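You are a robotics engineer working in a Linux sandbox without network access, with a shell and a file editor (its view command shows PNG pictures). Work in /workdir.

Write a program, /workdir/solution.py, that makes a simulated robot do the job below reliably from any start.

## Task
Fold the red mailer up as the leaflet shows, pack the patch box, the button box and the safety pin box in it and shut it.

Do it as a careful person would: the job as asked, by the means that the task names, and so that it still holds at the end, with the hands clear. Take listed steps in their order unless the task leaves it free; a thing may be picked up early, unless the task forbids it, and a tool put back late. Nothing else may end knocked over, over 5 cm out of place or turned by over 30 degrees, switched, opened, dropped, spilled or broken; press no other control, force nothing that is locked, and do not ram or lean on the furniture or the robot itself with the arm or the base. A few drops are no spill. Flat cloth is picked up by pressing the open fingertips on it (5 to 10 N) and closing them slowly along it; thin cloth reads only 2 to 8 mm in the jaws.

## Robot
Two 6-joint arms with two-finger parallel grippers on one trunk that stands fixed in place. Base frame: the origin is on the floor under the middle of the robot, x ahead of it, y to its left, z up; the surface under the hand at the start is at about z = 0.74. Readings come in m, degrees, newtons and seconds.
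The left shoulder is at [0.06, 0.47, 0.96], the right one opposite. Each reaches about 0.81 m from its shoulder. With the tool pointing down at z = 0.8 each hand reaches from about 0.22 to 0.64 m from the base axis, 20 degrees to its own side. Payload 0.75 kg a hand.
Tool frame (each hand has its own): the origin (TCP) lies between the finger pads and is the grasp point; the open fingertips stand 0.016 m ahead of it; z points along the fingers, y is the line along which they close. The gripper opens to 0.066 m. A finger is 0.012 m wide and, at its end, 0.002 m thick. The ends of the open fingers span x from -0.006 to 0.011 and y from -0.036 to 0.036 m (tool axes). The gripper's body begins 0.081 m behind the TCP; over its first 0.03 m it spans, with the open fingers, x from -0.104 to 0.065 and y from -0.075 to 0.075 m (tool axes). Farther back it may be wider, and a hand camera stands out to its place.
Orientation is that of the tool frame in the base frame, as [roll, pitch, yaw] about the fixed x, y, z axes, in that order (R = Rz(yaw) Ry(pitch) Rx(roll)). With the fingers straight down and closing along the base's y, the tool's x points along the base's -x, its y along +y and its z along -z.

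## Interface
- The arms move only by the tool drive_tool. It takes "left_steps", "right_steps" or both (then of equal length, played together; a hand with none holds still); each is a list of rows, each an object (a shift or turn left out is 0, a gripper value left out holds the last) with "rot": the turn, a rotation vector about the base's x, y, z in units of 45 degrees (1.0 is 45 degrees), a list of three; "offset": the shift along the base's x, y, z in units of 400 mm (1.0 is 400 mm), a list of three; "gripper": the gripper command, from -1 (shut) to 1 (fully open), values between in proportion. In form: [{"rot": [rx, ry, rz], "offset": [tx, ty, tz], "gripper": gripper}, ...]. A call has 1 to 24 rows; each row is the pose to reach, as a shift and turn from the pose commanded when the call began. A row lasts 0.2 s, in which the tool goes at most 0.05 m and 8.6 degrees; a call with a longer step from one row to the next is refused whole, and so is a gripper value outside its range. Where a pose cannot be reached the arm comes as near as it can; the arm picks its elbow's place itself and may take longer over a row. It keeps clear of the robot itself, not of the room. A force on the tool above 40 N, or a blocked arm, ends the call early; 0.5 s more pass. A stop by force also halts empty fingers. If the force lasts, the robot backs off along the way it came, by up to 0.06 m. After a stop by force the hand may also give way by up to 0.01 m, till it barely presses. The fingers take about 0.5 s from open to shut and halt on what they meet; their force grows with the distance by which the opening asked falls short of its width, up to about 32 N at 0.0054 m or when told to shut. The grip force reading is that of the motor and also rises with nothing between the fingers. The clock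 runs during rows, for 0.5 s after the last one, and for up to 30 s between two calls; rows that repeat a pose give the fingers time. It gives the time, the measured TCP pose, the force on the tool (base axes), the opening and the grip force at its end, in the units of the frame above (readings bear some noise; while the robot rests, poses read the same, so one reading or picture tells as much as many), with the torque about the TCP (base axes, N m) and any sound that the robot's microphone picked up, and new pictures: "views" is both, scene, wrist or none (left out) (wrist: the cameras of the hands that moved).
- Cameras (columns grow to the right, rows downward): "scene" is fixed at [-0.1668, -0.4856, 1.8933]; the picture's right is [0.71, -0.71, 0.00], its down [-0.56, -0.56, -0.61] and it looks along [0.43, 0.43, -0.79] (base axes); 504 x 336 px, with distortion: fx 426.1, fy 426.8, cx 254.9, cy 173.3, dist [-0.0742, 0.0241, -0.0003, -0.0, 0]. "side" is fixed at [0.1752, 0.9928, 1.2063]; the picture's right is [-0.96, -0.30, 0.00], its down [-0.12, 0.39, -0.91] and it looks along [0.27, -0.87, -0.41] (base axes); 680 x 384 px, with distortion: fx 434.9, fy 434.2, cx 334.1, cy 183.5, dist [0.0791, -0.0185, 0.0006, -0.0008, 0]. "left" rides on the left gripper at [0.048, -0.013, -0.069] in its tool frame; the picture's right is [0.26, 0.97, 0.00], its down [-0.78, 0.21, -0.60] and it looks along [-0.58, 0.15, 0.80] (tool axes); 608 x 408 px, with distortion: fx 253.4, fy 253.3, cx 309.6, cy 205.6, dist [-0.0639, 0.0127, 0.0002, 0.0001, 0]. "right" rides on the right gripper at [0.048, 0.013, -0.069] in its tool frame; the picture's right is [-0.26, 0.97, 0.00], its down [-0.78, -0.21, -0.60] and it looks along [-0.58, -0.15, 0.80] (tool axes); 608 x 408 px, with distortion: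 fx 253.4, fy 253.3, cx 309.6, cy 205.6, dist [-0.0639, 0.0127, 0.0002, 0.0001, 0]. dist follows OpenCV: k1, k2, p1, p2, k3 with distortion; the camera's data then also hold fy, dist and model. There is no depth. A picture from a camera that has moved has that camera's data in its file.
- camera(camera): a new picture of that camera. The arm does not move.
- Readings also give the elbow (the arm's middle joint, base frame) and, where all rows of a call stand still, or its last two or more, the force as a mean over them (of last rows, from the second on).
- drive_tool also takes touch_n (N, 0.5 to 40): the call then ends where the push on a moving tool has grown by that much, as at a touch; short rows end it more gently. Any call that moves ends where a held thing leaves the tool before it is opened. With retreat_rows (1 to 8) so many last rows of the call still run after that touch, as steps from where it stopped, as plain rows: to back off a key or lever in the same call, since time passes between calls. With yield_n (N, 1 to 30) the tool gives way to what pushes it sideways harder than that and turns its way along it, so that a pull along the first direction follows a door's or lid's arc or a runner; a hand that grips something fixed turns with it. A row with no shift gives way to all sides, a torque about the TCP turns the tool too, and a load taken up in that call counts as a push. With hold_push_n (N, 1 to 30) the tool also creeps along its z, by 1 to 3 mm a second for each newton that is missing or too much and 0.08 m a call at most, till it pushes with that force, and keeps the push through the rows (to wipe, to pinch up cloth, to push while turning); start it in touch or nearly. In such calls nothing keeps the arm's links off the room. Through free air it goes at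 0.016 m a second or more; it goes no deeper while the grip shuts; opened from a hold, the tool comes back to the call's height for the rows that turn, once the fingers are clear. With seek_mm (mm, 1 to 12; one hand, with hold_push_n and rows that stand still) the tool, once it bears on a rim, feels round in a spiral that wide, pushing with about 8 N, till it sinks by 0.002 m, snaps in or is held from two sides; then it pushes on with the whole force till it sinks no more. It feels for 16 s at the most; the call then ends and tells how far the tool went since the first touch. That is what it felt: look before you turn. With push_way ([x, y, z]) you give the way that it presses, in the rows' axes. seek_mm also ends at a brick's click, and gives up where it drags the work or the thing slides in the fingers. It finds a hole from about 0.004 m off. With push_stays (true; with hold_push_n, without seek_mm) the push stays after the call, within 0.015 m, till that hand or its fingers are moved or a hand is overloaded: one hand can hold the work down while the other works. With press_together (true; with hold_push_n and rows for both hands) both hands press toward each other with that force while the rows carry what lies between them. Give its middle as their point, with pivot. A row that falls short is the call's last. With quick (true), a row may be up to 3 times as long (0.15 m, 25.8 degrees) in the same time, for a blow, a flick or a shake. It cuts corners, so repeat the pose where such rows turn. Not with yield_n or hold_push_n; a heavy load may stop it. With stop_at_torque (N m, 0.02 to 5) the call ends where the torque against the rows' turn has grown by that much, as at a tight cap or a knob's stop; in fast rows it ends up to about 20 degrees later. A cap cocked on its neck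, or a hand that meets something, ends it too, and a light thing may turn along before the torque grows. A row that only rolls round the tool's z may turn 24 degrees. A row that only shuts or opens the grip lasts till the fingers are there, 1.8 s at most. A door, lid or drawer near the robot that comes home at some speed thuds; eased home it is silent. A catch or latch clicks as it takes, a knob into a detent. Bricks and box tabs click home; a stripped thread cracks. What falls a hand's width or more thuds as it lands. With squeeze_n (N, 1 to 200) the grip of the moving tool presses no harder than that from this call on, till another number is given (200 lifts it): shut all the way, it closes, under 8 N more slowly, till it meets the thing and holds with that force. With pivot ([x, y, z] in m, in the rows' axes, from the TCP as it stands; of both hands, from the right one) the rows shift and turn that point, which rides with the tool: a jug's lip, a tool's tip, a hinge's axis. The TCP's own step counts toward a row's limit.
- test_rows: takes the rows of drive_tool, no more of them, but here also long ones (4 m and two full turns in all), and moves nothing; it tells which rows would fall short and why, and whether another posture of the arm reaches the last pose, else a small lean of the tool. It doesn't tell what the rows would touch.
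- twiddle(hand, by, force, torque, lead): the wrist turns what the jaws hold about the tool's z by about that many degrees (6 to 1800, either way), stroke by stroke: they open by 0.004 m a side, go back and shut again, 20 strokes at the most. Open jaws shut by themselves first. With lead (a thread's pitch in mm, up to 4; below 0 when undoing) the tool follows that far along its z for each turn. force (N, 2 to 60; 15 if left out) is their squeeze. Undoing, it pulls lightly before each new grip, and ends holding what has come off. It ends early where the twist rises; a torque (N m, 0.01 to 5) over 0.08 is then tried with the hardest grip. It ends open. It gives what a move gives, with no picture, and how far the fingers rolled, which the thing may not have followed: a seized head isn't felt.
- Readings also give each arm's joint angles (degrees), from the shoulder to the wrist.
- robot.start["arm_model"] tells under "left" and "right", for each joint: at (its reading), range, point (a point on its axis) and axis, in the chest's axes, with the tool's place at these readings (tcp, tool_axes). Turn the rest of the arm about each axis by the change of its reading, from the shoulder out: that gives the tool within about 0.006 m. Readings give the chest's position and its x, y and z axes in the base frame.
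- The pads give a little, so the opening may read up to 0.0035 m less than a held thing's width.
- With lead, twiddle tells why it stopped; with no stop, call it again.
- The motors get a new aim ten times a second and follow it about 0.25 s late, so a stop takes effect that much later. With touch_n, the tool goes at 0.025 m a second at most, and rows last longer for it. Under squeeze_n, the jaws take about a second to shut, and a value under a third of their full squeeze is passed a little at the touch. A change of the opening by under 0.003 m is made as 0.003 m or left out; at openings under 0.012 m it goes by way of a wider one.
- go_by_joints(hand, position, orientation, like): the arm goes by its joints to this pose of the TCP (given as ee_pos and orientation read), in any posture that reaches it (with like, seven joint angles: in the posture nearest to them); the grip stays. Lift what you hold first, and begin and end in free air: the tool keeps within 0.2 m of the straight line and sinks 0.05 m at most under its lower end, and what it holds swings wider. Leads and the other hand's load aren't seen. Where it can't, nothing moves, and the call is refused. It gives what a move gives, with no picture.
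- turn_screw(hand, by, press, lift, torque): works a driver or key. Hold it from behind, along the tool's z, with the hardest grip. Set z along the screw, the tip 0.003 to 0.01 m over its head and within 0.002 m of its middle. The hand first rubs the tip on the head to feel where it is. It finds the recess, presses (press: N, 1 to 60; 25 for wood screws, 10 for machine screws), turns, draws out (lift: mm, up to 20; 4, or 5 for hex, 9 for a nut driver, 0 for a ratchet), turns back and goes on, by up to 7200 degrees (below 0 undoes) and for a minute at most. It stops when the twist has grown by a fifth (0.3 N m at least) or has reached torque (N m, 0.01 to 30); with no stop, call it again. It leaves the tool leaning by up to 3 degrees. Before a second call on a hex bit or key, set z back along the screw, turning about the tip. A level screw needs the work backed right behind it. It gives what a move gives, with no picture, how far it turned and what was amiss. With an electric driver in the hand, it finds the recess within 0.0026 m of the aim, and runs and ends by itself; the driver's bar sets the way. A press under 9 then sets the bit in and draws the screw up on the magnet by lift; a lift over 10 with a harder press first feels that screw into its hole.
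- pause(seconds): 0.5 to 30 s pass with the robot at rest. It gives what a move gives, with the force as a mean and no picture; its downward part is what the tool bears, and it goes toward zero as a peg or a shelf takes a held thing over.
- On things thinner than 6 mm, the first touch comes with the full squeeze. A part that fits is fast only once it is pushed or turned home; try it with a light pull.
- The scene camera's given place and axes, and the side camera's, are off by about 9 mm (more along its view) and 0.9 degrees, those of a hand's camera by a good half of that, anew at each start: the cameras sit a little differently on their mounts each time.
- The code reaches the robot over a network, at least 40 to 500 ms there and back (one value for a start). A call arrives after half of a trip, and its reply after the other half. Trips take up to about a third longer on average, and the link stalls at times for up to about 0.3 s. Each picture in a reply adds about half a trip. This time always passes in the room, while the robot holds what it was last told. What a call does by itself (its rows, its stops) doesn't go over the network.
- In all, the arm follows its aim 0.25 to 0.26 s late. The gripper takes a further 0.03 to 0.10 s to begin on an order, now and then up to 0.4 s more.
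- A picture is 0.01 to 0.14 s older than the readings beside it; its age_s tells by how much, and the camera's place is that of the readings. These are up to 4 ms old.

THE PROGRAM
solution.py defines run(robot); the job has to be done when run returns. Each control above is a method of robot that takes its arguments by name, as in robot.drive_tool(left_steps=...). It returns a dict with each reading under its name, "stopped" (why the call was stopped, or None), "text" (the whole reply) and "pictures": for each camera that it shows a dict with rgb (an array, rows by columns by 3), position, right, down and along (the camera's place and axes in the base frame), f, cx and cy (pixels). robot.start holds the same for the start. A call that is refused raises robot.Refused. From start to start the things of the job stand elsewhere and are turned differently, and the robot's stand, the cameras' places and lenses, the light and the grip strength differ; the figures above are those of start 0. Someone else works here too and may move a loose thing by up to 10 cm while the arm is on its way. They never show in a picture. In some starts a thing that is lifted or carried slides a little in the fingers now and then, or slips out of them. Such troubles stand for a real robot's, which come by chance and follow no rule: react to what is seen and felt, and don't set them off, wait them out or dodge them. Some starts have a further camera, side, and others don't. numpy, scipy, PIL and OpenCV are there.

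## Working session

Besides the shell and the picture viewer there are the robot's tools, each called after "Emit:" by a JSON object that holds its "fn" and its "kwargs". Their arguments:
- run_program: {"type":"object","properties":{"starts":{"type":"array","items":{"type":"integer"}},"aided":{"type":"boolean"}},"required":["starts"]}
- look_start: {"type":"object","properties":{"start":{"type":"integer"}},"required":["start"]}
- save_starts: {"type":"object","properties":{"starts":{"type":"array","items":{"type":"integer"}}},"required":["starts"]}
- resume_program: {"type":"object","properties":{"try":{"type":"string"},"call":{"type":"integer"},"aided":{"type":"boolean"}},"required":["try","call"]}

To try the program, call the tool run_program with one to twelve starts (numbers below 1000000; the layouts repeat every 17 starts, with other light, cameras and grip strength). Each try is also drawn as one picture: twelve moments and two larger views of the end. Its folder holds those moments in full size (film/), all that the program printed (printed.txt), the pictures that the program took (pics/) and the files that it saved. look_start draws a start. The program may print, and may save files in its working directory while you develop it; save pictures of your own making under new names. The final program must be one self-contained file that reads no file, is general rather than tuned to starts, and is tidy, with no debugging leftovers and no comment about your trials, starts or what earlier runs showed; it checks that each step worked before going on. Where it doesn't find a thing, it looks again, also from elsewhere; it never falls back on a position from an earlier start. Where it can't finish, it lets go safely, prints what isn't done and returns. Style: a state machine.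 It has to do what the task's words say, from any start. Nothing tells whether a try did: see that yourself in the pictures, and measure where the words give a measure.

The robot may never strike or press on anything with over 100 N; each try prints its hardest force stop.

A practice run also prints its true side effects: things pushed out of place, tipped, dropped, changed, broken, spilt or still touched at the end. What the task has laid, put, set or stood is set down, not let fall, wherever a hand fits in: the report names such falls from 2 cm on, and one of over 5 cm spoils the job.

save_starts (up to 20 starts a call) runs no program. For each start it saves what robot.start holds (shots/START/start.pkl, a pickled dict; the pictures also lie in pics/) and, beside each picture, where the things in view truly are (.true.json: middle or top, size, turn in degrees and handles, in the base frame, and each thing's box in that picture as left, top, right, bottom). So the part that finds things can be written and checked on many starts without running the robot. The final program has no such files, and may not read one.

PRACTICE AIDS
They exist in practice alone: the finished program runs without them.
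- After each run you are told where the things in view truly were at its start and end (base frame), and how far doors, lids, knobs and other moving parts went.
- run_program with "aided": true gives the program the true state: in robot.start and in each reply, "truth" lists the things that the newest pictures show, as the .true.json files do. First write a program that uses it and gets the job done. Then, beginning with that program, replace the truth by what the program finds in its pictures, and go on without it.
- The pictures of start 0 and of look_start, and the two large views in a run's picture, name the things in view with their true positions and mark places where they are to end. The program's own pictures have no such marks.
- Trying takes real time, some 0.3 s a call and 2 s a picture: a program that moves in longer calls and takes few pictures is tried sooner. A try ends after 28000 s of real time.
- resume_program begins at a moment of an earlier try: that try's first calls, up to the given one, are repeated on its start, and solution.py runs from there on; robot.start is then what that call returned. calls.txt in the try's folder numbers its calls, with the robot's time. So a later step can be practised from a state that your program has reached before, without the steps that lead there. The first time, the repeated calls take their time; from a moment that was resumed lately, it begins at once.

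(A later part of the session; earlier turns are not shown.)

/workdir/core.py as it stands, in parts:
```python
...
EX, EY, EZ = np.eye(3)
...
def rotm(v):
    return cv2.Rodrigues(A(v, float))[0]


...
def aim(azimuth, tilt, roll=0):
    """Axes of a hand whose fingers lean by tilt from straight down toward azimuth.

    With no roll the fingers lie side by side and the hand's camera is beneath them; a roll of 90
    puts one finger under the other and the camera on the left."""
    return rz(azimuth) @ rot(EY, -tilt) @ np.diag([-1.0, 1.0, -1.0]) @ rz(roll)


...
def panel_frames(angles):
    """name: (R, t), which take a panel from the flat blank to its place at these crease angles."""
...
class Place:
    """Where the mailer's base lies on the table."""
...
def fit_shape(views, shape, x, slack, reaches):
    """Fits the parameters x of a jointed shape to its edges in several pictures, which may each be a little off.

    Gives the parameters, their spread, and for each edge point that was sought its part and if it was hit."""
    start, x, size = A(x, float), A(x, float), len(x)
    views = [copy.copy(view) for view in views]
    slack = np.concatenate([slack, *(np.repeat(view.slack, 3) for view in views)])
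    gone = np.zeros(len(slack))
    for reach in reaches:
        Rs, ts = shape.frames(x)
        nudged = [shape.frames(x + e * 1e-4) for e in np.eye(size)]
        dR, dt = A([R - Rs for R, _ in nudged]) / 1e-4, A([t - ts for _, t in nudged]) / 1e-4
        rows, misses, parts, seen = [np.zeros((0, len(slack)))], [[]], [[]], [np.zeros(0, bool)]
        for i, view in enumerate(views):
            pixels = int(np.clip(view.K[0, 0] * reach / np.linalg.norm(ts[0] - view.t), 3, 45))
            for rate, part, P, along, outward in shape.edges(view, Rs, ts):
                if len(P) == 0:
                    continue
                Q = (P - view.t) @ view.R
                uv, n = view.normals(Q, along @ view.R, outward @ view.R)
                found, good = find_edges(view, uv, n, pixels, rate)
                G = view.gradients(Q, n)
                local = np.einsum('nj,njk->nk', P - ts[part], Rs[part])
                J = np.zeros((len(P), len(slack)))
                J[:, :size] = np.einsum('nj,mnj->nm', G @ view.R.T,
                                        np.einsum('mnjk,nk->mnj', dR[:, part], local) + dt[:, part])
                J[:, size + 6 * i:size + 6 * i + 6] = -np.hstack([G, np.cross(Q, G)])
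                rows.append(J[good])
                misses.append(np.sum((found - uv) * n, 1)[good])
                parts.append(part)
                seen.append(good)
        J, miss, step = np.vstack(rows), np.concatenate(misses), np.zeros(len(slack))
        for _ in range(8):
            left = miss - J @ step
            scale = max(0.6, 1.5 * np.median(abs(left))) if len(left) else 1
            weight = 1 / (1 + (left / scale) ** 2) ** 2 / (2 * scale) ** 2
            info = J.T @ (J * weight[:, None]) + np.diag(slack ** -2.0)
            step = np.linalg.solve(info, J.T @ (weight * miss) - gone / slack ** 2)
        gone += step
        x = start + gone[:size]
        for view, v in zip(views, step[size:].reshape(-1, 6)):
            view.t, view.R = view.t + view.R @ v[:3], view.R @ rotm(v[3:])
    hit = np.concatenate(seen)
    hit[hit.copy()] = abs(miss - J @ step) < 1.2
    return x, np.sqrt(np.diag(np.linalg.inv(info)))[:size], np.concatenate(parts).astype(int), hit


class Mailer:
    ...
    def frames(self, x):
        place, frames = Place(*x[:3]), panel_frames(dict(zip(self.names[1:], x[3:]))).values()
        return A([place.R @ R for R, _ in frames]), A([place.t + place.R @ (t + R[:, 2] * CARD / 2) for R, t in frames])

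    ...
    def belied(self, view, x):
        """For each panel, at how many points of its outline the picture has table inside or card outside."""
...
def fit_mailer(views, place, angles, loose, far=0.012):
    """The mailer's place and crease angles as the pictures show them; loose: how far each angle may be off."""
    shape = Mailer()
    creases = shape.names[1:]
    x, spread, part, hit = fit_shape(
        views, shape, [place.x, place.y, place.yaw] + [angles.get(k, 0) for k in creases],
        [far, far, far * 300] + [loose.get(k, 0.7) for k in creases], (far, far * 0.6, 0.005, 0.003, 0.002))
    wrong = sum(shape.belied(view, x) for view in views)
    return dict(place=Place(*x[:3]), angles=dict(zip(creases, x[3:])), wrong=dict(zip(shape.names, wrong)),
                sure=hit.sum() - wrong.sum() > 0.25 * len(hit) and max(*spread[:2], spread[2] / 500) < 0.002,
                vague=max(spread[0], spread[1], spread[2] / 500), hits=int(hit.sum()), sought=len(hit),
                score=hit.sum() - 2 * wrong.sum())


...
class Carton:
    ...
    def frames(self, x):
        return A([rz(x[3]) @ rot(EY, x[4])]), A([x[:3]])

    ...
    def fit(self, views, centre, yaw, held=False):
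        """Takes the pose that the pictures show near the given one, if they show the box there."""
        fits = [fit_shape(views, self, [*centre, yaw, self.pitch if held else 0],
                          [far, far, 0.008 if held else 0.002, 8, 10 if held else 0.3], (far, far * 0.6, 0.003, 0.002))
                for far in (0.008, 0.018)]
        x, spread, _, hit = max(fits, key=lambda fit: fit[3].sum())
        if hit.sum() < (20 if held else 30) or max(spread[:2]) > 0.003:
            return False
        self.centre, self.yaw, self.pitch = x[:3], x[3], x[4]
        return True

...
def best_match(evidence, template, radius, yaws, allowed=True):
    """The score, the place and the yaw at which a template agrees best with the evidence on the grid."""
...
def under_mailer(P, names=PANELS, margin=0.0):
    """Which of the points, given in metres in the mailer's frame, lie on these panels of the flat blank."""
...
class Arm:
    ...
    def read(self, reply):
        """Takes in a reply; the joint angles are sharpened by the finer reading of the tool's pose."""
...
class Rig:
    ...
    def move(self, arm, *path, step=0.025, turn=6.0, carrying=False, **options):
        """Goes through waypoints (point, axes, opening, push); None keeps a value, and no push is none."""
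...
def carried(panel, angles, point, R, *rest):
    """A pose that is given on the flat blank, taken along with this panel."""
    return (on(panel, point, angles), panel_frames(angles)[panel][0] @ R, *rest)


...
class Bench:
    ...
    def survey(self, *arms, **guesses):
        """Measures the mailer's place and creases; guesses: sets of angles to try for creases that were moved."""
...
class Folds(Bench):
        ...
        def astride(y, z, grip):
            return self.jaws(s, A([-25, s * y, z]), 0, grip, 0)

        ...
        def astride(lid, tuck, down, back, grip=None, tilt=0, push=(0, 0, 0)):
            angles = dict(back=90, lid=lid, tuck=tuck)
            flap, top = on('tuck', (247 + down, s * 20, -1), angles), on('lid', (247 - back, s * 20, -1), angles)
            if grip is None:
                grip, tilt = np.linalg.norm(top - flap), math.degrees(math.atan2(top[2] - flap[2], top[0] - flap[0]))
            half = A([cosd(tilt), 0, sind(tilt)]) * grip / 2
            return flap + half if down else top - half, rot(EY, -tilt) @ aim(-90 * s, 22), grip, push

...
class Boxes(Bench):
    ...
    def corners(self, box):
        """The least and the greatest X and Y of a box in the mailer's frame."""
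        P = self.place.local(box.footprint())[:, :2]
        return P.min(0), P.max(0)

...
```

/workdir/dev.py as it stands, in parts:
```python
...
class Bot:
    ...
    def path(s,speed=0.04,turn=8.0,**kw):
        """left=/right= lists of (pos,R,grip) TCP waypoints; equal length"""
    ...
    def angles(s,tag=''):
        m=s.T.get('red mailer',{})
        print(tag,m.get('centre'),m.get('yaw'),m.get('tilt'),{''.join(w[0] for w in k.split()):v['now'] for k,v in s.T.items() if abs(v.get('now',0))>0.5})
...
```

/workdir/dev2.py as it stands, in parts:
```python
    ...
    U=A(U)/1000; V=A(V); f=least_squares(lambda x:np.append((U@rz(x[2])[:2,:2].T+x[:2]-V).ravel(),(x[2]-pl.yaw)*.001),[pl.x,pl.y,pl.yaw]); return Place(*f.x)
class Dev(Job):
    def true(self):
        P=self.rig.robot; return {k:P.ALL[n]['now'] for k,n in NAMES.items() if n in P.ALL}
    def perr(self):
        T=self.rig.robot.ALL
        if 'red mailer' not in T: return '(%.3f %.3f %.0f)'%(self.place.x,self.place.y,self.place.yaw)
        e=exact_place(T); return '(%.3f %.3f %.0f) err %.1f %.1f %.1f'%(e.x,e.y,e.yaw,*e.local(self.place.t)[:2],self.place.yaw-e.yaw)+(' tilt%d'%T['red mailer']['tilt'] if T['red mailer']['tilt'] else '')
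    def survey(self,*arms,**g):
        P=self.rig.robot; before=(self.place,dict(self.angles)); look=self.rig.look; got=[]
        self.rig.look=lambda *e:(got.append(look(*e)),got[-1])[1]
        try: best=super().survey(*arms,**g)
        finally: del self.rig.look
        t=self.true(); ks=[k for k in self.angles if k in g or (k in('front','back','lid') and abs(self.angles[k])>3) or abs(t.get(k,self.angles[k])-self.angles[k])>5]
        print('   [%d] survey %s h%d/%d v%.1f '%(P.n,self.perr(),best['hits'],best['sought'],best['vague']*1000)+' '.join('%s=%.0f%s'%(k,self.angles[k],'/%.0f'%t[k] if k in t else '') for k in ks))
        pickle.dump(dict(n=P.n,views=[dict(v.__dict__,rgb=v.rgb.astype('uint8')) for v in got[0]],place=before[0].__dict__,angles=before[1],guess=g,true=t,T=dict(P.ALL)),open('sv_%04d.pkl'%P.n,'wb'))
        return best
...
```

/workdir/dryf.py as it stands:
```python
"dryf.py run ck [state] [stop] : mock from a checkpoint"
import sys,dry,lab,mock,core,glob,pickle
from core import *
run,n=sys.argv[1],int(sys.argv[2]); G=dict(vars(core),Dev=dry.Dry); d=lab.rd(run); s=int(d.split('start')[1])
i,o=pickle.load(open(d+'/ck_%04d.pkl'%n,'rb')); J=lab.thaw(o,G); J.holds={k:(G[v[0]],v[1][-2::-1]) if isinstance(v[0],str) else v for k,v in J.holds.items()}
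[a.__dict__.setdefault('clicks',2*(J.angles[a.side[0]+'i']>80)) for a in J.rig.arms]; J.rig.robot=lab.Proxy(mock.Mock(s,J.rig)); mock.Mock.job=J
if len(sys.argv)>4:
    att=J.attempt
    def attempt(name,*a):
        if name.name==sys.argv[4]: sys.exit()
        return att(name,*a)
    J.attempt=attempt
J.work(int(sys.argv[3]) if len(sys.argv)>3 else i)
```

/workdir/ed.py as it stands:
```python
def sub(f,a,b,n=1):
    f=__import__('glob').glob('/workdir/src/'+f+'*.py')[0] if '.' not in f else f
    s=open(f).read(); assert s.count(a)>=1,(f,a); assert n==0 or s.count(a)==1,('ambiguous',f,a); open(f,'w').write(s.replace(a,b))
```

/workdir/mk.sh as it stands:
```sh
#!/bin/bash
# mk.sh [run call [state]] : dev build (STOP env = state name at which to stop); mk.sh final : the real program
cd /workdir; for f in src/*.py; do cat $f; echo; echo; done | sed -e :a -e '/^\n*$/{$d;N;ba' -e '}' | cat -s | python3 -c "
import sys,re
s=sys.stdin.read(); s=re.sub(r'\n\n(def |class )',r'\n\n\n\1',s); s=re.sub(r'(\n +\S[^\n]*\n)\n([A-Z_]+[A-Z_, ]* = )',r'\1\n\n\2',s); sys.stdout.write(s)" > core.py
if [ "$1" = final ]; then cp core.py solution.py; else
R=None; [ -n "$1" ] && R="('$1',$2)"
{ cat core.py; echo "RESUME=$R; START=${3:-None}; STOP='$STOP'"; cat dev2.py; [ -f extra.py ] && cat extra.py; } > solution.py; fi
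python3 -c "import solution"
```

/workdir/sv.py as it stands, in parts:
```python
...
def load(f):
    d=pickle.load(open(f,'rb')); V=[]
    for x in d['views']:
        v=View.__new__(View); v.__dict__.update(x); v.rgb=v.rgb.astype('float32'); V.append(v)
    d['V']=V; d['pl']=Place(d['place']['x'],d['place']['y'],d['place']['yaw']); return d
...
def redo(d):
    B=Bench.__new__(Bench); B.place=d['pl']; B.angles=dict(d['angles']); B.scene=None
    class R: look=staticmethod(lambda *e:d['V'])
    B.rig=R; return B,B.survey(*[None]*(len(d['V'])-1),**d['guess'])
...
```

```bash
cd /workdir; export OMP_NUM_THREADS=1 OPENBLAS_NUM_THREADS=1; cp -r src old/src_069b; python3 - <<'E'
from ed import sub
sub('b2','''    wrong = sum(shape.belied(view, x) for view in views)
    return dict(place=Place(*x[:3]), angles=dict(zip(creases, x[3:])), wrong=dict(zip(shape.names, wrong)),
                sure=hit.sum() - wrong.sum() > 0.25 * len(hit) and max(*spread[:2], spread[2] / 500) < 0.002,
                vague=max(spread[0], spread[1], spread[2] / 500), hits=int(hit.sum()), sought=len(hit),
                score=hit.sum() - 2 * wrong.sum())
''','''    wrong = sum(shape.belied(view, x) for view in views)
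    sure = hit.sum() - wrong.sum() > 0.25 * len(hit) and max(*spread[:2], spread[2] / 500) < 0.002
    return dict(place=Place(*x[:3]), angles=dict(zip(creases, x[3:])), wrong=dict(zip(shape.names, wrong)),
                score=hit.sum() - 2 * wrong.sum(), sure=sure)
''')
sub('b2','''    Gives the parameters, their spread, and for each edge point that was sought its part and if it was hit."""''','''    Gives the parameters, their spread, and for each edge point that was sought whether it was hit."""''')
sub('b2','''        rows, misses, parts, seen = [np.zeros((0, len(slack)))], [[]], [[]], [np.zeros(0, bool)]''','''        rows, misses, seen = [np.zeros((0, len(slack)))], [[]], [np.zeros(0, bool)]''')
sub('b2','''                parts.append(part)
''','')
sub('b2','''[:size], np.concatenate(parts).astype(int), hit''','''[:size], hit''')
sub('b2','''    x, spread, part, hit = fit_shape(''','''    x, spread, hit = fit_shape(''')
sub('b2','''        x, spread, _, hit = max(fits, key=lambda fit: fit[3].sum())''','''        x, spread, hit = max(fits, key=lambda fit: fit[2].sum())''')
s=open('dev2.py').read()
s=s.replace("class Dev(Job):","""_fs,_fm=fit_shape,fit_mailer; LAST=[None]
def fit_shape(*a): LAST[0]=_fs(*a); return LAST[0]
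def fit_mailer(*a):
    r=_fm(*a); x,sp,hit=LAST[0]; return r|dict(hits=int(hit.sum()),sought=len(hit),vague=max(sp[0],sp[1],sp[2]/500))
class Dev(Job):""",1)
s=s.replace("""        try: best=super().survey(*arms,**g)
""","""        try: best=super().survey(*arms,**g)
        except Unseen:
            print('   [%d] UNSEEN'%P.n); pickle.dump(dict(n=P.n,views=[dict(v.__dict__,rgb=v.rgb.astype('uint8')) for v in got[0]],place=before[0].__dict__,angles=before[1],guess=g,true=self.true(),T=dict(P.ALL)),open('sv_%04d.pkl'%P.n,'wb')); raise
""",1)
open('dev2.py','w').write(s)
E
./mk.sh; awk 'length>120{print FILENAME": "FNR": "$0}' src/*.py; python3 -m pyflakes core.py 2>&1 | head; python3 - <<'E'
import ast,collections,re
src=open('/workdir/core.py').read(); t=ast.parse(src)
names=collections.Counter(re.findall(r'[A-Za-z_][A-Za-z_0-9]*',src))
for n in ast.walk(t):
    if isinstance(n,(ast.FunctionDef,ast.ClassDef)) and names[n.name]==1 and not n.name.startswith('__'): print('unused def',n.name)
    if isinstance(n,ast.FunctionDef):
        st={x.id for x in ast.walk(n) if isinstance(x,ast.Name) and isinstance(x.ctx,ast.Store)}; ld={x.id for x in ast.walk(n) if isinstance(x,ast.Name) and isinstance(x.ctx,ast.Load)}
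        args={a.arg for a in n.args.args}
        u=(st|args)-ld-{'_','self'}
        if u: print(n.name,u)
    if isinstance(n,ast.Attribute) and isinstance(n.ctx,ast.Store) and names[n.attr]==1: print('attr',n.attr)
for n in t.body:
    if isinstance(n,ast.Assign):
        for x in ast.walk(n.targets[0]):
            if isinstance(x,ast.Name) and names[x.id]==1: print('const',x.id)
    if isinstance(n,(ast.Import,ast.ImportFrom)):
        for a in n.names:
            if names[a.asname or a.name]==1: print('import',a.name)
E
```

```text
src/b2_models.py: 134:     flat, frames = np.stack(np.meshgrid(*[np.arange(-0.24, 0.32, 0.02)] * 2, [0]), -1).reshape(-1, 3), panel_frames(angles)
src/d_bench.py: 224:             if crease in ('front', 'back', 'lid', *guesses) or crease[-1] == 'e' or abs(angle - self.angles[crease]) > 8:
src/e_folds.py: 44:             self.rig.move(arm, (arm.goal[0] + 0.8 * lag, rotm(0.8 * twist) @ arm.goal[1], grip, push), step=0.005, turn=2)
src/e_folds.py: 94:             return carried('lw', dict(back=back, lid=lid, lw=bend), (195, 122 + out, 1.5 + off), aim(-90, 90, -90), grip)
src/e_folds.py: 385:             return carried('tuck', self.angles | {crease: a}, (283, s * (64 + out), 1.5), aim(-90 * s, 90, 90 * s), grip)
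src/e_folds.py: 397:         self.survey(arm, **{crease: (eased, eased - 15, eased + 15, (eased + self.angles[crease]) / 2, self.angles[crease])})
src/e_folds.py: 444:         """Brings the lid down with one finger on it and one on the tuck flap, which so goes in behind the front wall."""
src/e_folds.py: 466:             path[:0] = [astride(lean, now['tuck'], 38, 0, 66)] + [astride(15, 78, 38, 0, 60, 0, -EZ * 2)] * int(lean < 12)
src/f_boxes.py: 274:         """Carries a box round the lid's wing and sets it down in the mailer, as far to its side as the fingers allow."""
python3.13: No module named pyflakes
on_flat_wall {'angles'}
on_base {'angles'}
round_wall {'angles'}
round_front {'angles'}
on_wall {'angles'}
find {'score'}
camera {'q'}
```

```bash
cd /workdir; export OMP_NUM_THREADS=1 OPENBLAS_NUM_THREADS=1; python3 - <<'E'
from ed import sub
sub('b2','''    flat, frames = np.stack(np.meshgrid(*[np.arange(-0.24, 0.32, 0.02)] * 2, [0]), -1).reshape(-1, 3), panel_frames(angles)
    P = np.vstack([flat[under_mailer(flat, [name])] @ R.T + t for name, (R, t) in frames.items()])
    shifts = np.stack(np.meshgrid(*[np.arange(-0.12, 0.125, 0.01)] * 2, [0]), -1).reshape(-1, 1, 3)
    options = []
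''','''    flat, shifts = (np.stack(np.meshgrid(span, span, [0]), -1).reshape(-1, 3)
                    for span in (np.arange(-0.24, 0.32, 0.02), np.arange(-0.12, 0.125, 0.01)))
    P = np.vstack([flat[under_mailer(flat, [name])] @ R.T + t for name, (R, t) in panel_frames(angles).items()])
    options = []
''')
sub('b2','place.t + shifts\n','place.t + shifts[:, None]\n')
sub('b2','shifts[score.argmax(), 0]','shifts[score.argmax()]')
sub('b2','            score, centre, yaw = best_match(own','            _, centre, yaw = best_match(own')
sub('d_','''            if crease in ('front', 'back', 'lid', *guesses) or crease[-1] == 'e' or abs(angle - self.angles[crease]) > 8:
''','''            if crease in (*FOLLOWED, *guesses) or abs(angle - self.angles[crease]) > 8:
''')
sub('d_','''UPRIGHT = 87.3
''','''UPRIGHT = 87.3
FOLLOWED = 'front', 'back', 'lid', 'lfe', 'lbe', 'rfe', 'rbe'
''')
sub('e_','''            self.rig.move(arm, (arm.goal[0] + 0.8 * lag, rotm(0.8 * twist) @ arm.goal[1], grip, push), step=0.005, turn=2)
''','''            farther = arm.goal[0] + 0.8 * lag, rotm(0.8 * twist) @ arm.goal[1], grip, push
            self.rig.move(arm, farther, step=0.005, turn=2)
''')
sub('e_','''            return carried('lw', dict(back=back, lid=lid, lw=bend), (195, 122 + out, 1.5 + off), aim(-90, 90, -90), grip)
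''','''            angles = dict(back=back, lid=lid, lw=bend)
            return carried('lw', angles, (195, 122 + out, 1.5 + off), aim(-90, 90, -90), grip)
''')
sub('e_','''        s, angle = arm.s, self.angles[crease]

        def at(a, grip=0, out=0):
            return carried('tuck', self.angles | {crease: a}, (283, s * (64 + out), 1.5), aim(-90 * s, 90, 90 * s), grip)
''','''        s, before = arm.s, self.angles[crease]
        R, angle = aim(-90 * s, 90, 90 * s), before

        def at(a, grip=0, out=0):
            return carried('tuck', self.angles | {crease: a}, (283, s * (64 + out), 1.5), R, grip)
''')
sub('e_','''(eased + self.angles[crease]) / 2, self.angles[crease])})''','''(eased + before) / 2, before)})''')
sub('e_','''"""Brings the lid down with one finger on it and one on the tuck flap, which so goes in behind the front wall."""''','''"""Brings the lid down with one finger on it and one on the tuck flap, which so goes behind the front wall."""''')
sub('e_','''            path[:0] = [astride(lean, now['tuck'], 38, 0, 66)] + [astride(15, 78, 38, 0, 60, 0, -EZ * 2)] * int(lean < 12)
''','''            if lean < 12:
                path.insert(0, astride(15, 78, 38, 0, 60, 0, -EZ * 2))
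            path.insert(0, astride(lean, now['tuck'], 38, 0, 66))
''')
sub('f_','''"""Carries a box round the lid's wing and sets it down in the mailer, as far to its side as the fingers allow."""''','''"""Carries a box round the lid's wing and sets it down inside, as far to its side as the fingers allow."""''')
sub('f_','''        for _ in range(4):
            low, high = self.corners(box)''','''        for _ in range(6):
            low, high = self.corners(box)''')
E
./mk.sh; awk 'length>120' core.py; python3 dryf.py 69.4 727 | tail -3; python3 - <<'E'
from sv import *
d=load(lab.rd('69.15')+'/sv_0286.pkl'); B,b=redo(d); print(b['hits'],B.place.x,B.place.y,B.place.yaw)
E
timeout 500 python3 dry.py 5 | tail -3
```

```text
      ~ drive L.rail:tuck=6
      ~ drive L.rail:tuck=0 L.rail:lw=0
      ~ drive L.rail:tuck=0
391 0.49437809815878897 0.18145592488408172 14.7036260822644
      ~ drive L.rail:tuck=5 L.rail:lw=0
      ~ drive L.rail:lw=0
sim time 1022 calls 411
```

Emit:
{"fn": "run_program", "kwargs": {"starts": [12,15,51,53,39,43,45,37,40,41,44,48], "aided": true}}

```text
start 12: the program ran to its end; ended at 1483 s after 728 calls; force stops 0; side effects: none; picture: runs/070_start12/film.png
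truly, at the start (base frame, m): red mailer middle [0.419, 0.298, 0.741], turned -86.0 degrees; patch box middle [0.413, -0.07, 0.748], turned -100.0 degrees; red mailer inside top [0.423, 0.298, 0.743], turned -86.0 degrees; button box middle [0.334, -0.038, 0.748], turned -101.0 degrees; safety pin box middle [0.511, -0.074, 0.748], turned -81.0 degrees; red mailer front wall middle [0.324, 0.291, 0.741], turned to 0.0 degrees (shut 90.0, open 0.0); red mailer right front ear middle [0.334, 0.17, 0.741], turned to -0.0 degrees (shut 90.0, open 0.0); red mailer right outer wall middle [0.428, 0.163, 0.741], turned to -0.0 degrees (shut 90.0, open 0.0); red mailer right inner wall middle [0.434, 0.084, 0.741], turned to 0.0 degrees (shut 90.0, open 0.0); red mailer right wall top middle [0.431, 0.123, 0.741], turned to 0.0 degrees (shut 90.0, open 0.0); red mailer right back ear middle [0.521, 0.183, 0.741], turned to 0.0 degrees (shut 90.0, open 0.0); red mailer back wall middle [0.514, 0.305, 0.741], turned to -0.0 degrees (shut 90.0, open 0.0); red mailer left front ear middle [0.316, 0.412, 0.741], turned to -0.0 degrees (shut 90.0, open 0.0); red mailer left outer wall middle [0.409, 0.432, 0.741], turned to -0.0 degrees (shut 90.0, open 0.0); red mailer left wall top middle [0.406, 0.472, 0.741], turned to 0.0 degrees (shut 90.0, open 0.0); red mailer left back ear middle [0.504, 0.426, 0.741], turned to 0.0 degrees (shut 90.0, open 0.0)
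truly, at the end (base frame, m): red mailer middle [0.372, 0.008, 0.741], turned -89.0 degrees; patch box middle [0.377, 0.059, 0.751], turned 0.0 degrees; red mailer inside top [0.376, 0.008, 0.743], turned -89.0 degrees; button box middle [0.374, -0.051, 0.751], turned 3.0 degrees; safety pin box middle [0.376, 0.002, 0.751], turned 1.0 degrees; red mailer left wall top middle [0.37, 0.103, 0.815], turned to 90.2 degrees (shut 90.0, open 0.0); red mailer right wall top middle [0.373, -0.087, 0.814], turned to 90.8 degrees (shut 90.0, open 0.0); red mailer left front ear middle [0.337, 0.102, 0.777], turned to 89.5 degrees (shut 90.0, open 0.0); red mailer left outer wall middle [0.37, 0.106, 0.778], turned to 89.6 degrees (shut 90.0, open 0.0); red mailer left inner wall middle [0.37, 0.099, 0.779], turned to 89.3 degrees (shut 90.0, open 0.0); red mailer left lid wing middle [0.371, 0.094, 0.785], turned to 91.1 degrees (shut 90.0, open 0.0); red mailer left back ear middle [0.402, 0.104, 0.776], turned to 89.5 degrees (shut 90.0, open 0.0); red mailer right front ear middle [0.34, -0.088, 0.777], turned to 89.5 degrees (shut 90.0, open 0.0); red mailer right outer wall middle [0.373, -0.091, 0.778], turned to 89.6 degrees (shut 90.0, open 0.0); red mailer right inner wall middle [0.373, -0.083, 0.778], turned to 88.6 degrees (shut 90.0, open 0.0); red mailer right lid wing middle [0.375, -0.078, 0.785], turned to 92.3 degrees (shut 90.0, open 0.0)
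truly, parts that move: red mailer front wall turns from 90 (shut) to 0 (open) degrees: 0 at the start, 0 to 147.8 on the way, 89.3 at the end; red mailer right front ear turns from 90 (shut) to 0 (open) degrees: -0 at the start, -27.4 to 153 on the way, 89.5 at the end; red mailer right outer wall turns from 90 (shut) to 0 (open) degrees: -0 at the start, -0.9 to 90.3 on the way, 89.6 at the end; red mailer right inner wall turns from 90 (shut) to 0 (open) degrees: 0 at the start, 0 to 110.2 on the way, 88.6 at the end; red mailer right wall top turns from 90 (shut) to 0 (open) degrees: 0 at the start, -0.2 to 98.9 on the way, 90.8 at the end; red mailer right back ear turns from 90 (shut) to 0 (open) degrees: 0 at the start, -25.7 to 153.7 on the way, 89.5 at the end; red mailer back wall turns from 90 (shut) to 0 (open) degrees: -0 at the start, -0 to 91 on the way, 91 at the end; red mailer left front ear turns from 90 (shut) to 0 (open) degrees: -0 at the start, -27.4 to 151.2 on the way, 89.5 at the end

start 15: the program ran to its end; ended at 1625 s after 726 calls; force stops 0; side effects: none; picture: runs/070_start15/film.png
truly, at the start (base frame, m): red mailer middle [0.379, 0.264, 0.741], turned -100.0 degrees; patch box middle [0.383, -0.143, 0.748], turned -79.0 degrees; red mailer inside top [0.383, 0.264, 0.743], turned -100.0 degrees; button box middle [0.298, -0.117, 0.748], turned -105.0 degrees; safety pin box middle [0.489, -0.079, 0.748], turned -113.0 degrees; red mailer right inner wall middle [0.342, 0.054, 0.741], turned to 0.0 degrees (shut 90.0, open 0.0); red mailer right wall top middle [0.349, 0.092, 0.741], turned to 0.0 degrees (shut 90.0, open 0.0); red mailer right outer wall middle [0.356, 0.131, 0.741], turned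 to -0.0 degrees (shut 90.0, open 0.0); red mailer front wall middle [0.286, 0.281, 0.741], turned to 0.0 degrees (shut 90.0, open 0.0); red mailer right front ear middle [0.265, 0.161, 0.741], turned to -0.0 degrees (shut 90.0, open 0.0); red mailer back wall middle [0.473, 0.248, 0.741], turned to -0.0 degrees (shut 90.0, open 0.0); red mailer right back ear middle [0.451, 0.128, 0.741], turned to 0.0 degrees (shut 90.0, open 0.0); red mailer left outer wall middle [0.403, 0.397, 0.741], turned to -0.0 degrees (shut 90.0, open 0.0); red mailer left front ear middle [0.308, 0.4, 0.741], turned to -0.0 degrees (shut 90.0, open 0.0); red mailer left back ear middle [0.493, 0.367, 0.741], turned to 0.0 degrees (shut 90.0, open 0.0); red mailer lid middle [0.566, 0.231, 0.741], turned to -0.0 degrees (shut 90.0, open 0.0)
truly, at the end (base frame, m): red mailer middle [0.382, 0.011, 0.741], turned -89.0 degrees; patch box middle [0.386, 0.063, 0.751], turned 0.0 degrees; red mailer inside top [0.386, 0.012, 0.743], turned -89.0 degrees; button box middle [0.386, -0.048, 0.751], turned 2.0 degrees; safety pin box middle [0.386, 0.005, 0.751], turned 1.0 degrees; red mailer left wall top middle [0.379, 0.107, 0.815], turned to 89.0 degrees (shut 90.0, open 0.0); tea towel middle [0.402, 0.651, 0.76], its own corners [[0.445, 0.638, 0.741], [0.481, 0.758, 0.742], [0.404, 0.738, 0.742], [0.287, 0.594, 0.741]], 24% lying open; red mailer left front ear middle [0.347, 0.106, 0.777], turned to 89.5 degrees (shut 90.0, open 0.0); red mailer right wall top middle [0.384, -0.084, 0.815], turned to 90.0 degrees (shut 90.0, open 0.0); red mailer left outer wall middle [0.379, 0.11, 0.778], turned to 89.6 degrees (shut 90.0, open 0.0); red mailer left inner wall middle [0.38, 0.103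, 0.779], turned to 90.4 degrees (shut 90.0, open 0.0); red mailer left lid wing middle [0.381, 0.098, 0.785], turned to 91.1 degrees (shut 90.0, open 0.0); red mailer left back ear middle [0.411, 0.107, 0.776], turned to 89.5 degrees (shut 90.0, open 0.0); red mailer right front ear middle [0.351, -0.084, 0.777], turned to 89.6 degrees (shut 90.0, open 0.0); red mailer right outer wall middle [0.384, -0.087, 0.778], turned to 89.6 degrees (shut 90.0, open 0.0); red mailer right inner wall middle [0.383, -0.08, 0.779], turned to 89.5 degrees (shut 90.0, open 0.0)
truly, parts that move: red mailer right inner wall turns from 90 (shut) to 0 (open) degrees: 0 at the start, 0 to 108.2 on the way, 89.5 at the end; red mailer right wall top turns from 90 (shut) to 0 (open) degrees: 0 at the start, -0.5 to 98.6 on the way, 90 at the end; red mailer right outer wall turns from 90 (shut) to 0 (open) degrees: -0 at the start, -2 to 90.2 on the way, 89.6 at the end; red mailer front wall turns from 90 (shut) to 0 (open) degrees: 0 at the start, 0 to 148.8 on the way, 89.4 at the end; red mailer right front ear turns from 90 (shut) to 0 (open) degrees: -0 at the start, -29.1 to 154.3 on the way, 89.6 at the end; red mailer back wall turns from 90 (shut) to 0 (open) degrees: -0 at the start, -0 to 90.9 on the way, 90.9 at the end; red mailer right back ear turns from 90 (shut) to 0 (open) degrees: 0 at the start, -14.8 to 155.2 on the way, 89.5 at the end; red mailer left outer wall turns from 90 (shut) to 0 (open) degrees: -0 at the start, -0.3 to 90.3 on the way, 89.6 at the end

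start 51: the program ran to its end; ended at 1271 s after 718 calls; force stops 0; side effects: none; picture: runs/070_start51/film.png
truly, at the start (base frame, m): red mailer middle [0.361, 0.286, 0.741], turned -74.0 degrees; patch box middle [0.398, -0.048, 0.748], turned -84.0 degrees; red mailer inside top [0.365, 0.287, 0.743], turned -74.0 degrees; button box middle [0.298, -0.054, 0.748], turned -105.0 degrees; safety pin box middle [0.476, -0.035, 0.748], turned -108.0 degrees; red mailer right inner wall middle [0.42, 0.08, 0.741], turned to 0.0 degrees (shut 90.0, open 0.0); red mailer right front ear middle [0.304, 0.143, 0.741], turned to -0.0 degrees (shut 90.0, open 0.0); red mailer right wall top middle [0.409, 0.118, 0.741], turned to 0.0 degrees (shut 90.0, open 0.0); red mailer back wall middle [0.453, 0.312, 0.741], turned to -0.0 degrees (shut 90.0, open 0.0); red mailer left outer wall middle [0.324, 0.416, 0.741], turned to -0.0 degrees (shut 90.0, open 0.0); red mailer right outer wall middle [0.398, 0.156, 0.741], turned to -0.0 degrees (shut 90.0, open 0.0); red mailer left back ear middle [0.418, 0.428, 0.741], turned to 0.0 degrees (shut 90.0, open 0.0); red mailer left wall top middle [0.313, 0.454, 0.741], turned to 0.0 degrees (shut 90.0, open 0.0); red mailer front wall middle [0.27, 0.26, 0.741], turned to 0.0 degrees (shut 90.0, open 0.0); red mailer left front ear middle [0.237, 0.377, 0.741], turned to -0.0 degrees (shut 90.0, open 0.0); red mailer left inner wall middle [0.302, 0.492, 0.741], turned to 0.0 degrees (shut 90.0, open 0.0)
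truly, at the end (base frame, m): red mailer middle [0.374, 0.007, 0.741], turned -91.0 degrees; patch box middle [0.381, 0.059, 0.751], turned -2.0 degrees; red mailer inside top [0.378, 0.007, 0.743], turned -91.0 degrees; button box middle [0.376, -0.05, 0.751], turned 0.0 degrees; safety pin box middle [0.378, 0.003, 0.751], turned 0.0 degrees; red mailer left wall top middle [0.375, 0.103, 0.815], turned to 90.3 degrees (shut 90.0, open 0.0); red mailer right wall top middle [0.373, -0.088, 0.815], turned to 90.0 degrees (shut 90.0, open 0.0); red mailer left front ear middle [0.342, 0.103, 0.777], turned to 89.5 degrees (shut 90.0, open 0.0); red mailer left outer wall middle [0.375, 0.106, 0.778], turned to 89.6 degrees (shut 90.0, open 0.0); red mailer left inner wall middle [0.375, 0.099, 0.779], turned to 89.1 degrees (shut 90.0, open 0.0); red mailer left lid wing middle [0.377, 0.094, 0.785], turned to 91.1 degrees (shut 90.0, open 0.0); red mailer left back ear middle [0.407, 0.102, 0.776], turned to 89.5 degrees (shut 90.0, open 0.0); red mailer right front ear middle [0.34, -0.087, 0.777], turned to 89.5 degrees (shut 90.0, open 0.0); red mailer right outer wall middle [0.373, -0.091, 0.778], turned to 89.6 degrees (shut 90.0, open 0.0); red mailer right inner wall middle [0.373, -0.084, 0.779], turned to 89.4 degrees (shut 90.0, open 0.0); red mailer right lid wing middle [0.375, -0.079, 0.785], turned to 91.1 degrees (shut 90.0, open 0.0)
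truly, parts that move: red mailer right inner wall turns from 90 (shut) to 0 (open) degrees: 0 at the start, 0 to 108.1 on the way, 89.4 at the end; red mailer right front ear turns from 90 (shut) to 0 (open) degrees: -0 at the start, -24 to 151.9 on the way, 89.5 at the end; red mailer right wall top turns from 90 (shut) to 0 (open) degrees: 0 at the start, -0.3 to 98 on the way, 90 at the end; red mailer back wall turns from 90 (shut) to 0 (open) degrees: -0 at the start, -0 to 90.9 on the way, 90.9 at the end; red mailer left outer wall turns from 90 (shut) to 0 (open) degrees: -0 at the start, -0.2 to 90.3 on the way, 89.6 at the end; red mailer right outer wall turns from 90 (shut) to 0 (open) degrees: -0 at the start, -1.6 to 90.3 on the way, 89.6 at the end; red mailer left back ear turns from 90 (shut) to 0 (open) degrees: 0 at the start, -14.9 to 155 on the way, 89.5 at the end; red mailer left wall top turns from 90 (shut) to 0 (open) degrees: 0 at the start, 0 to 98.1 on the way, 90.3 at the end

start 53: the program ran to its end; ended at 1514 s after 716 calls; force stops 0; side effects: none; picture: runs/070_start53/film.png
truly, at the start (base frame, m): red mailer middle [0.365, 0.25, 0.741], turned -100.0 degrees; patch box middle [0.378, -0.131, 0.748], turned -88.0 degrees; red mailer inside top [0.369, 0.249, 0.743], turned -100.0 degrees; button box middle [0.292, -0.106, 0.748], turned -94.0 degrees; safety pin box middle [0.457, -0.097, 0.748], turned -84.0 degrees; red mailer right inner wall middle [0.326, 0.04, 0.741], turned to 0.0 degrees (shut 90.0, open 0.0); red mailer right wall top middle [0.333, 0.078, 0.741], turned to 0.0 degrees (shut 90.0, open 0.0); red mailer right outer wall middle [0.341, 0.117, 0.741], turned to -0.0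 degrees (shut 90.0, open 0.0); red mailer right back ear middle [0.436, 0.114, 0.741], turned to 0.0 degrees (shut 90.0, open 0.0); red mailer right front ear middle [0.25, 0.148, 0.741], turned to -0.0 degrees (shut 90.0, open 0.0); red mailer right lid wing middle [0.53, 0.104, 0.741], turned to 0.0 degrees (shut 90.0, open 0.0); red mailer front wall middle [0.271, 0.267, 0.741], turned to 0.0 degrees (shut 90.0, open 0.0); red mailer back wall middle [0.459, 0.233, 0.741], turned to -0.0 degrees (shut 90.0, open 0.0); red mailer left front ear middle [0.294, 0.386, 0.741], turned to -0.0 degrees (shut 90.0, open 0.0); red mailer left outer wall middle [0.389, 0.383, 0.741], turned to -0.0 degrees (shut 90.0, open 0.0); red mailer lid middle [0.551, 0.216, 0.741], turned to -0.0 degrees (shut 90.0, open 0.0)
truly, at the end (base frame, m): red mailer middle [0.37, 0.005, 0.741], turned -90.0 degrees; patch box middle [0.375, 0.058, 0.751], turned -2.0 degrees; red mailer inside top [0.374, 0.005, 0.743], turned -90.0 degrees; button box middle [0.375, -0.055, 0.751], turned 1.0 degrees; safety pin box middle [0.374, 0.0, 0.751], turned 0.0 degrees; red mailer left wall top middle [0.37, 0.1, 0.815], turned to 90.0 degrees (shut 90.0, open 0.0); tea towel middle [0.402, 0.651, 0.76], its own corners [[0.445, 0.638, 0.741], [0.481, 0.758, 0.742], [0.404, 0.738, 0.742], [0.287, 0.594, 0.741]], 24% lying open; red mailer right wall top middle [0.371, -0.091, 0.814], turned to 91.2 degrees (shut 90.0, open 0.0); red mailer left front ear middle [0.337, 0.1, 0.777], turned to 89.5 degrees (shut 90.0, open 0.0); red mailer left outer wall middle [0.37, 0.103, 0.778], turned to 89.6 degrees (shut 90.0, open 0.0); red mailer left inner wall middle [0.37, 0.096, 0.779], turned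 to 89.5 degrees (shut 90.0, open 0.0); red mailer left lid wing middle [0.371, 0.091, 0.785], turned to 91.4 degrees (shut 90.0, open 0.0); red mailer right front ear middle [0.338, -0.091, 0.777], turned to 89.5 degrees (shut 90.0, open 0.0); red mailer right outer wall middle [0.371, -0.094, 0.778], turned to 89.6 degrees (shut 90.0, open 0.0); red mailer left back ear middle [0.402, 0.1, 0.776], turned to 89.5 degrees (shut 90.0, open 0.0); red mailer right inner wall middle [0.371, -0.087, 0.778], turned to 88.3 degrees (shut 90.0, open 0.0)
truly, parts that move: red mailer right inner wall turns from 90 (shut) to 0 (open) degrees: 0 at the start, 0 to 109.5 on the way, 88.3 at the end; red mailer right wall top turns from 90 (shut) to 0 (open) degrees: 0 at the start, -0.2 to 99 on the way, 91.2 at the end; red mailer right outer wall turns from 90 (shut) to 0 (open) degrees: -0 at the start, -2.8 to 90.4 on the way, 89.6 at the end; red mailer right back ear turns from 90 (shut) to 0 (open) degrees: 0 at the start, -21.1 to 154.9 on the way, 89.5 at the end; red mailer right front ear turns from 90 (shut) to 0 (open) degrees: -0 at the start, -22.4 to 154.4 on the way, 89.5 at the end; red mailer right lid wing turns from 90 (shut) to 0 (open) degrees: 0 at the start, -5.8 to 159.9 on the way, 91.1 at the end; red mailer front wall turns from 90 (shut) to 0 (open) degrees: 0 at the start, 0 to 146.1 on the way, 89.4 at the end; red mailer back wall turns from 90 (shut) to 0 (open) degrees: -0 at the start, -0 to 90.9 on the way, 90.9 at the end

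start 39: the program ran to its end; ended at 1804 s after 801 calls; force stops 0; side effects: none; picture: runs/070_start39/film.png
truly, at the start (base frame, m): red mailer middle [0.37, 0.303, 0.741], turned -89.0 degrees; patch box middle [0.396, -0.042, 0.748], turned -95.0 degrees; red mailer inside top [0.374, 0.303, 0.743], turned -89.0 degrees; button box middle [0.279, -0.043, 0.748], turned -105.0 degrees; safety pin box middle [0.475, -0.032, 0.748], turned -94.0 degrees; red mailer left outer wall middle [0.368, 0.438, 0.741], turned to -0.0 degrees (shut 90.0, open 0.0); red mailer left back ear middle [0.462, 0.426, 0.741], turned to 0.0 degrees (shut 90.0, open 0.0); red mailer left wall top middle [0.368, 0.478, 0.741], turned to 0.0 degrees (shut 90.0, open 0.0); red mailer left inner wall middle [0.367, 0.518, 0.741], turned to 0.0 degrees (shut 90.0, open 0.0); red mailer back wall middle [0.465, 0.304, 0.741], turned to -0.0 degrees (shut 90.0, open 0.0); red mailer left front ear middle [0.274, 0.424, 0.741], turned to -0.0 degrees (shut 90.0, open 0.0); red mailer left lid wing middle [0.558, 0.42, 0.741], turned to 0.0 degrees (shut 90.0, open 0.0); red mailer front wall middle [0.274, 0.302, 0.741], turned to 0.0 degrees (shut 90.0, open 0.0); red mailer lid middle [0.559, 0.305, 0.741], turned to -0.0 degrees (shut 90.0, open 0.0); red mailer right inner wall middle [0.372, 0.089, 0.741], turned to 0.0 degrees (shut 90.0, open 0.0); red mailer right wall top middle [0.371, 0.129, 0.741], turned to 0.0 degrees (shut 90.0, open 0.0)
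truly, at the end (base frame, m): red mailer middle [0.378, 0.01, 0.741], turned -89.0 degrees; patch box middle [0.382, 0.059, 0.751], turned 0.0 degrees; red mailer inside top [0.382, 0.01, 0.743], turned -89.0 degrees; button box middle [0.379, -0.049, 0.751], turned 1.0 degrees; safety pin box middle [0.38, 0.006, 0.751], turned 1.0 degrees; red mailer left wall top middle [0.376, 0.105, 0.815], turned to 90.0 degrees (shut 90.0, open 0.0); red mailer left front ear middle [0.343, 0.105, 0.777], turned to 89.5 degrees (shut 90.0, open 0.0); red mailer left outer wall middle [0.376, 0.109, 0.778], turned to 89.6 degrees (shut 90.0, open 0.0); red mailer right wall top middle [0.379, -0.085, 0.815], turned to 89.2 degrees (shut 90.0, open 0.0); red mailer left inner wall middle [0.376, 0.102, 0.779], turned to 89.4 degrees (shut 90.0, open 0.0); red mailer left lid wing middle [0.378, 0.096, 0.785], turned to 92.5 degrees (shut 90.0, open 0.0); red mailer left back ear middle [0.408, 0.106, 0.776], turned to 89.5 degrees (shut 90.0, open 0.0); red mailer right front ear middle [0.346, -0.085, 0.777], turned to 89.5 degrees (shut 90.0, open 0.0); red mailer right outer wall middle [0.379, -0.088, 0.778], turned to 89.6 degrees (shut 90.0, open 0.0); red mailer right lid wing middle [0.381, -0.077, 0.785], turned to 89.2 degrees (shut 90.0, open 0.0); red mailer right inner wall middle [0.379, -0.081, 0.779], turned to 90.3 degrees (shut 90.0, open 0.0)
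truly, parts that move: red mailer left outer wall turns from 90 (shut) to 0 (open) degrees: -0 at the start, -0.3 to 90.3 on the way, 89.6 at the end; red mailer left back ear turns from 90 (shut) to 0 (open) degrees: 0 at the start, -21.6 to 153.7 on the way, 89.5 at the end; red mailer left wall top turns from 90 (shut) to 0 (open) degrees: 0 at the start, -0.1 to 99.5 on the way, 90 at the end; red mailer left inner wall turns from 90 (shut) to 0 (open) degrees: 0 at the start, -0.1 to 107.9 on the way, 89.4 at the end; red mailer back wall turns from 90 (shut) to 0 (open) degrees: -0 at the start, -0 to 90.8 on the way, 90.8 at the end; red mailer left front ear turns from 90 (shut) to 0 (open) degrees: -0 at the start, -32.9 to 152.5 on the way, 89.5 at the end; red mailer left lid wing turns from 90 (shut) to 0 (open) degrees: 0 at the start, -20.3 to 160.8 on the way, 92.5 at the end; red mailer front wall turns from 90 (shut) to 0 (open) degrees: 0 at the start, 0 to 149.6 on the way, 89.4 at the end

start 43: the program ran to its end; ended at 1376 s after 723 calls; force stops 0; side effects: none; picture: runs/070_start43/film.png
truly, at the start (base frame, m): red mailer middle [0.377, 0.286, 0.741], turned -84.0 degrees; patch box middle [0.401, -0.105, 0.748], turned -94.0 degrees; red mailer inside top [0.381, 0.286, 0.743], turned -84.0 degrees; button box middle [0.282, -0.034, 0.748], turned -76.0 degrees; safety pin box middle [0.476, -0.042, 0.748], turned -85.0 degrees; red mailer right inner wall middle [0.399, 0.073, 0.741], turned to 0.0 degrees (shut 90.0, open 0.0); red mailer front wall middle [0.283, 0.276, 0.741], turned to 0.0 degrees (shut 90.0, open 0.0); red mailer right wall top middle [0.395, 0.112, 0.741], turned to 0.0 degrees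 (shut 90.0, open 0.0); red mailer right front ear middle [0.296, 0.155, 0.741], turned to -0.0 degrees (shut 90.0, open 0.0); red mailer right outer wall middle [0.391, 0.151, 0.741], turned to -0.0 degrees (shut 90.0, open 0.0); red mailer left front ear middle [0.271, 0.397, 0.741], turned to -0.0 degrees (shut 90.0, open 0.0); red mailer back wall middle [0.472, 0.295, 0.741], turned to -0.0 degrees (shut 90.0, open 0.0); red mailer left outer wall middle [0.363, 0.42, 0.741], turned to -0.0 degrees (shut 90.0, open 0.0); red mailer right back ear middle [0.483, 0.175, 0.741], turned to 0.0 degrees (shut 90.0, open 0.0); red mailer left wall top middle [0.359, 0.46, 0.741], turned to 0.0 degrees (shut 90.0, open 0.0); red mailer left back ear middle [0.458, 0.416, 0.741], turned to 0.0 degrees (shut 90.0, open 0.0)
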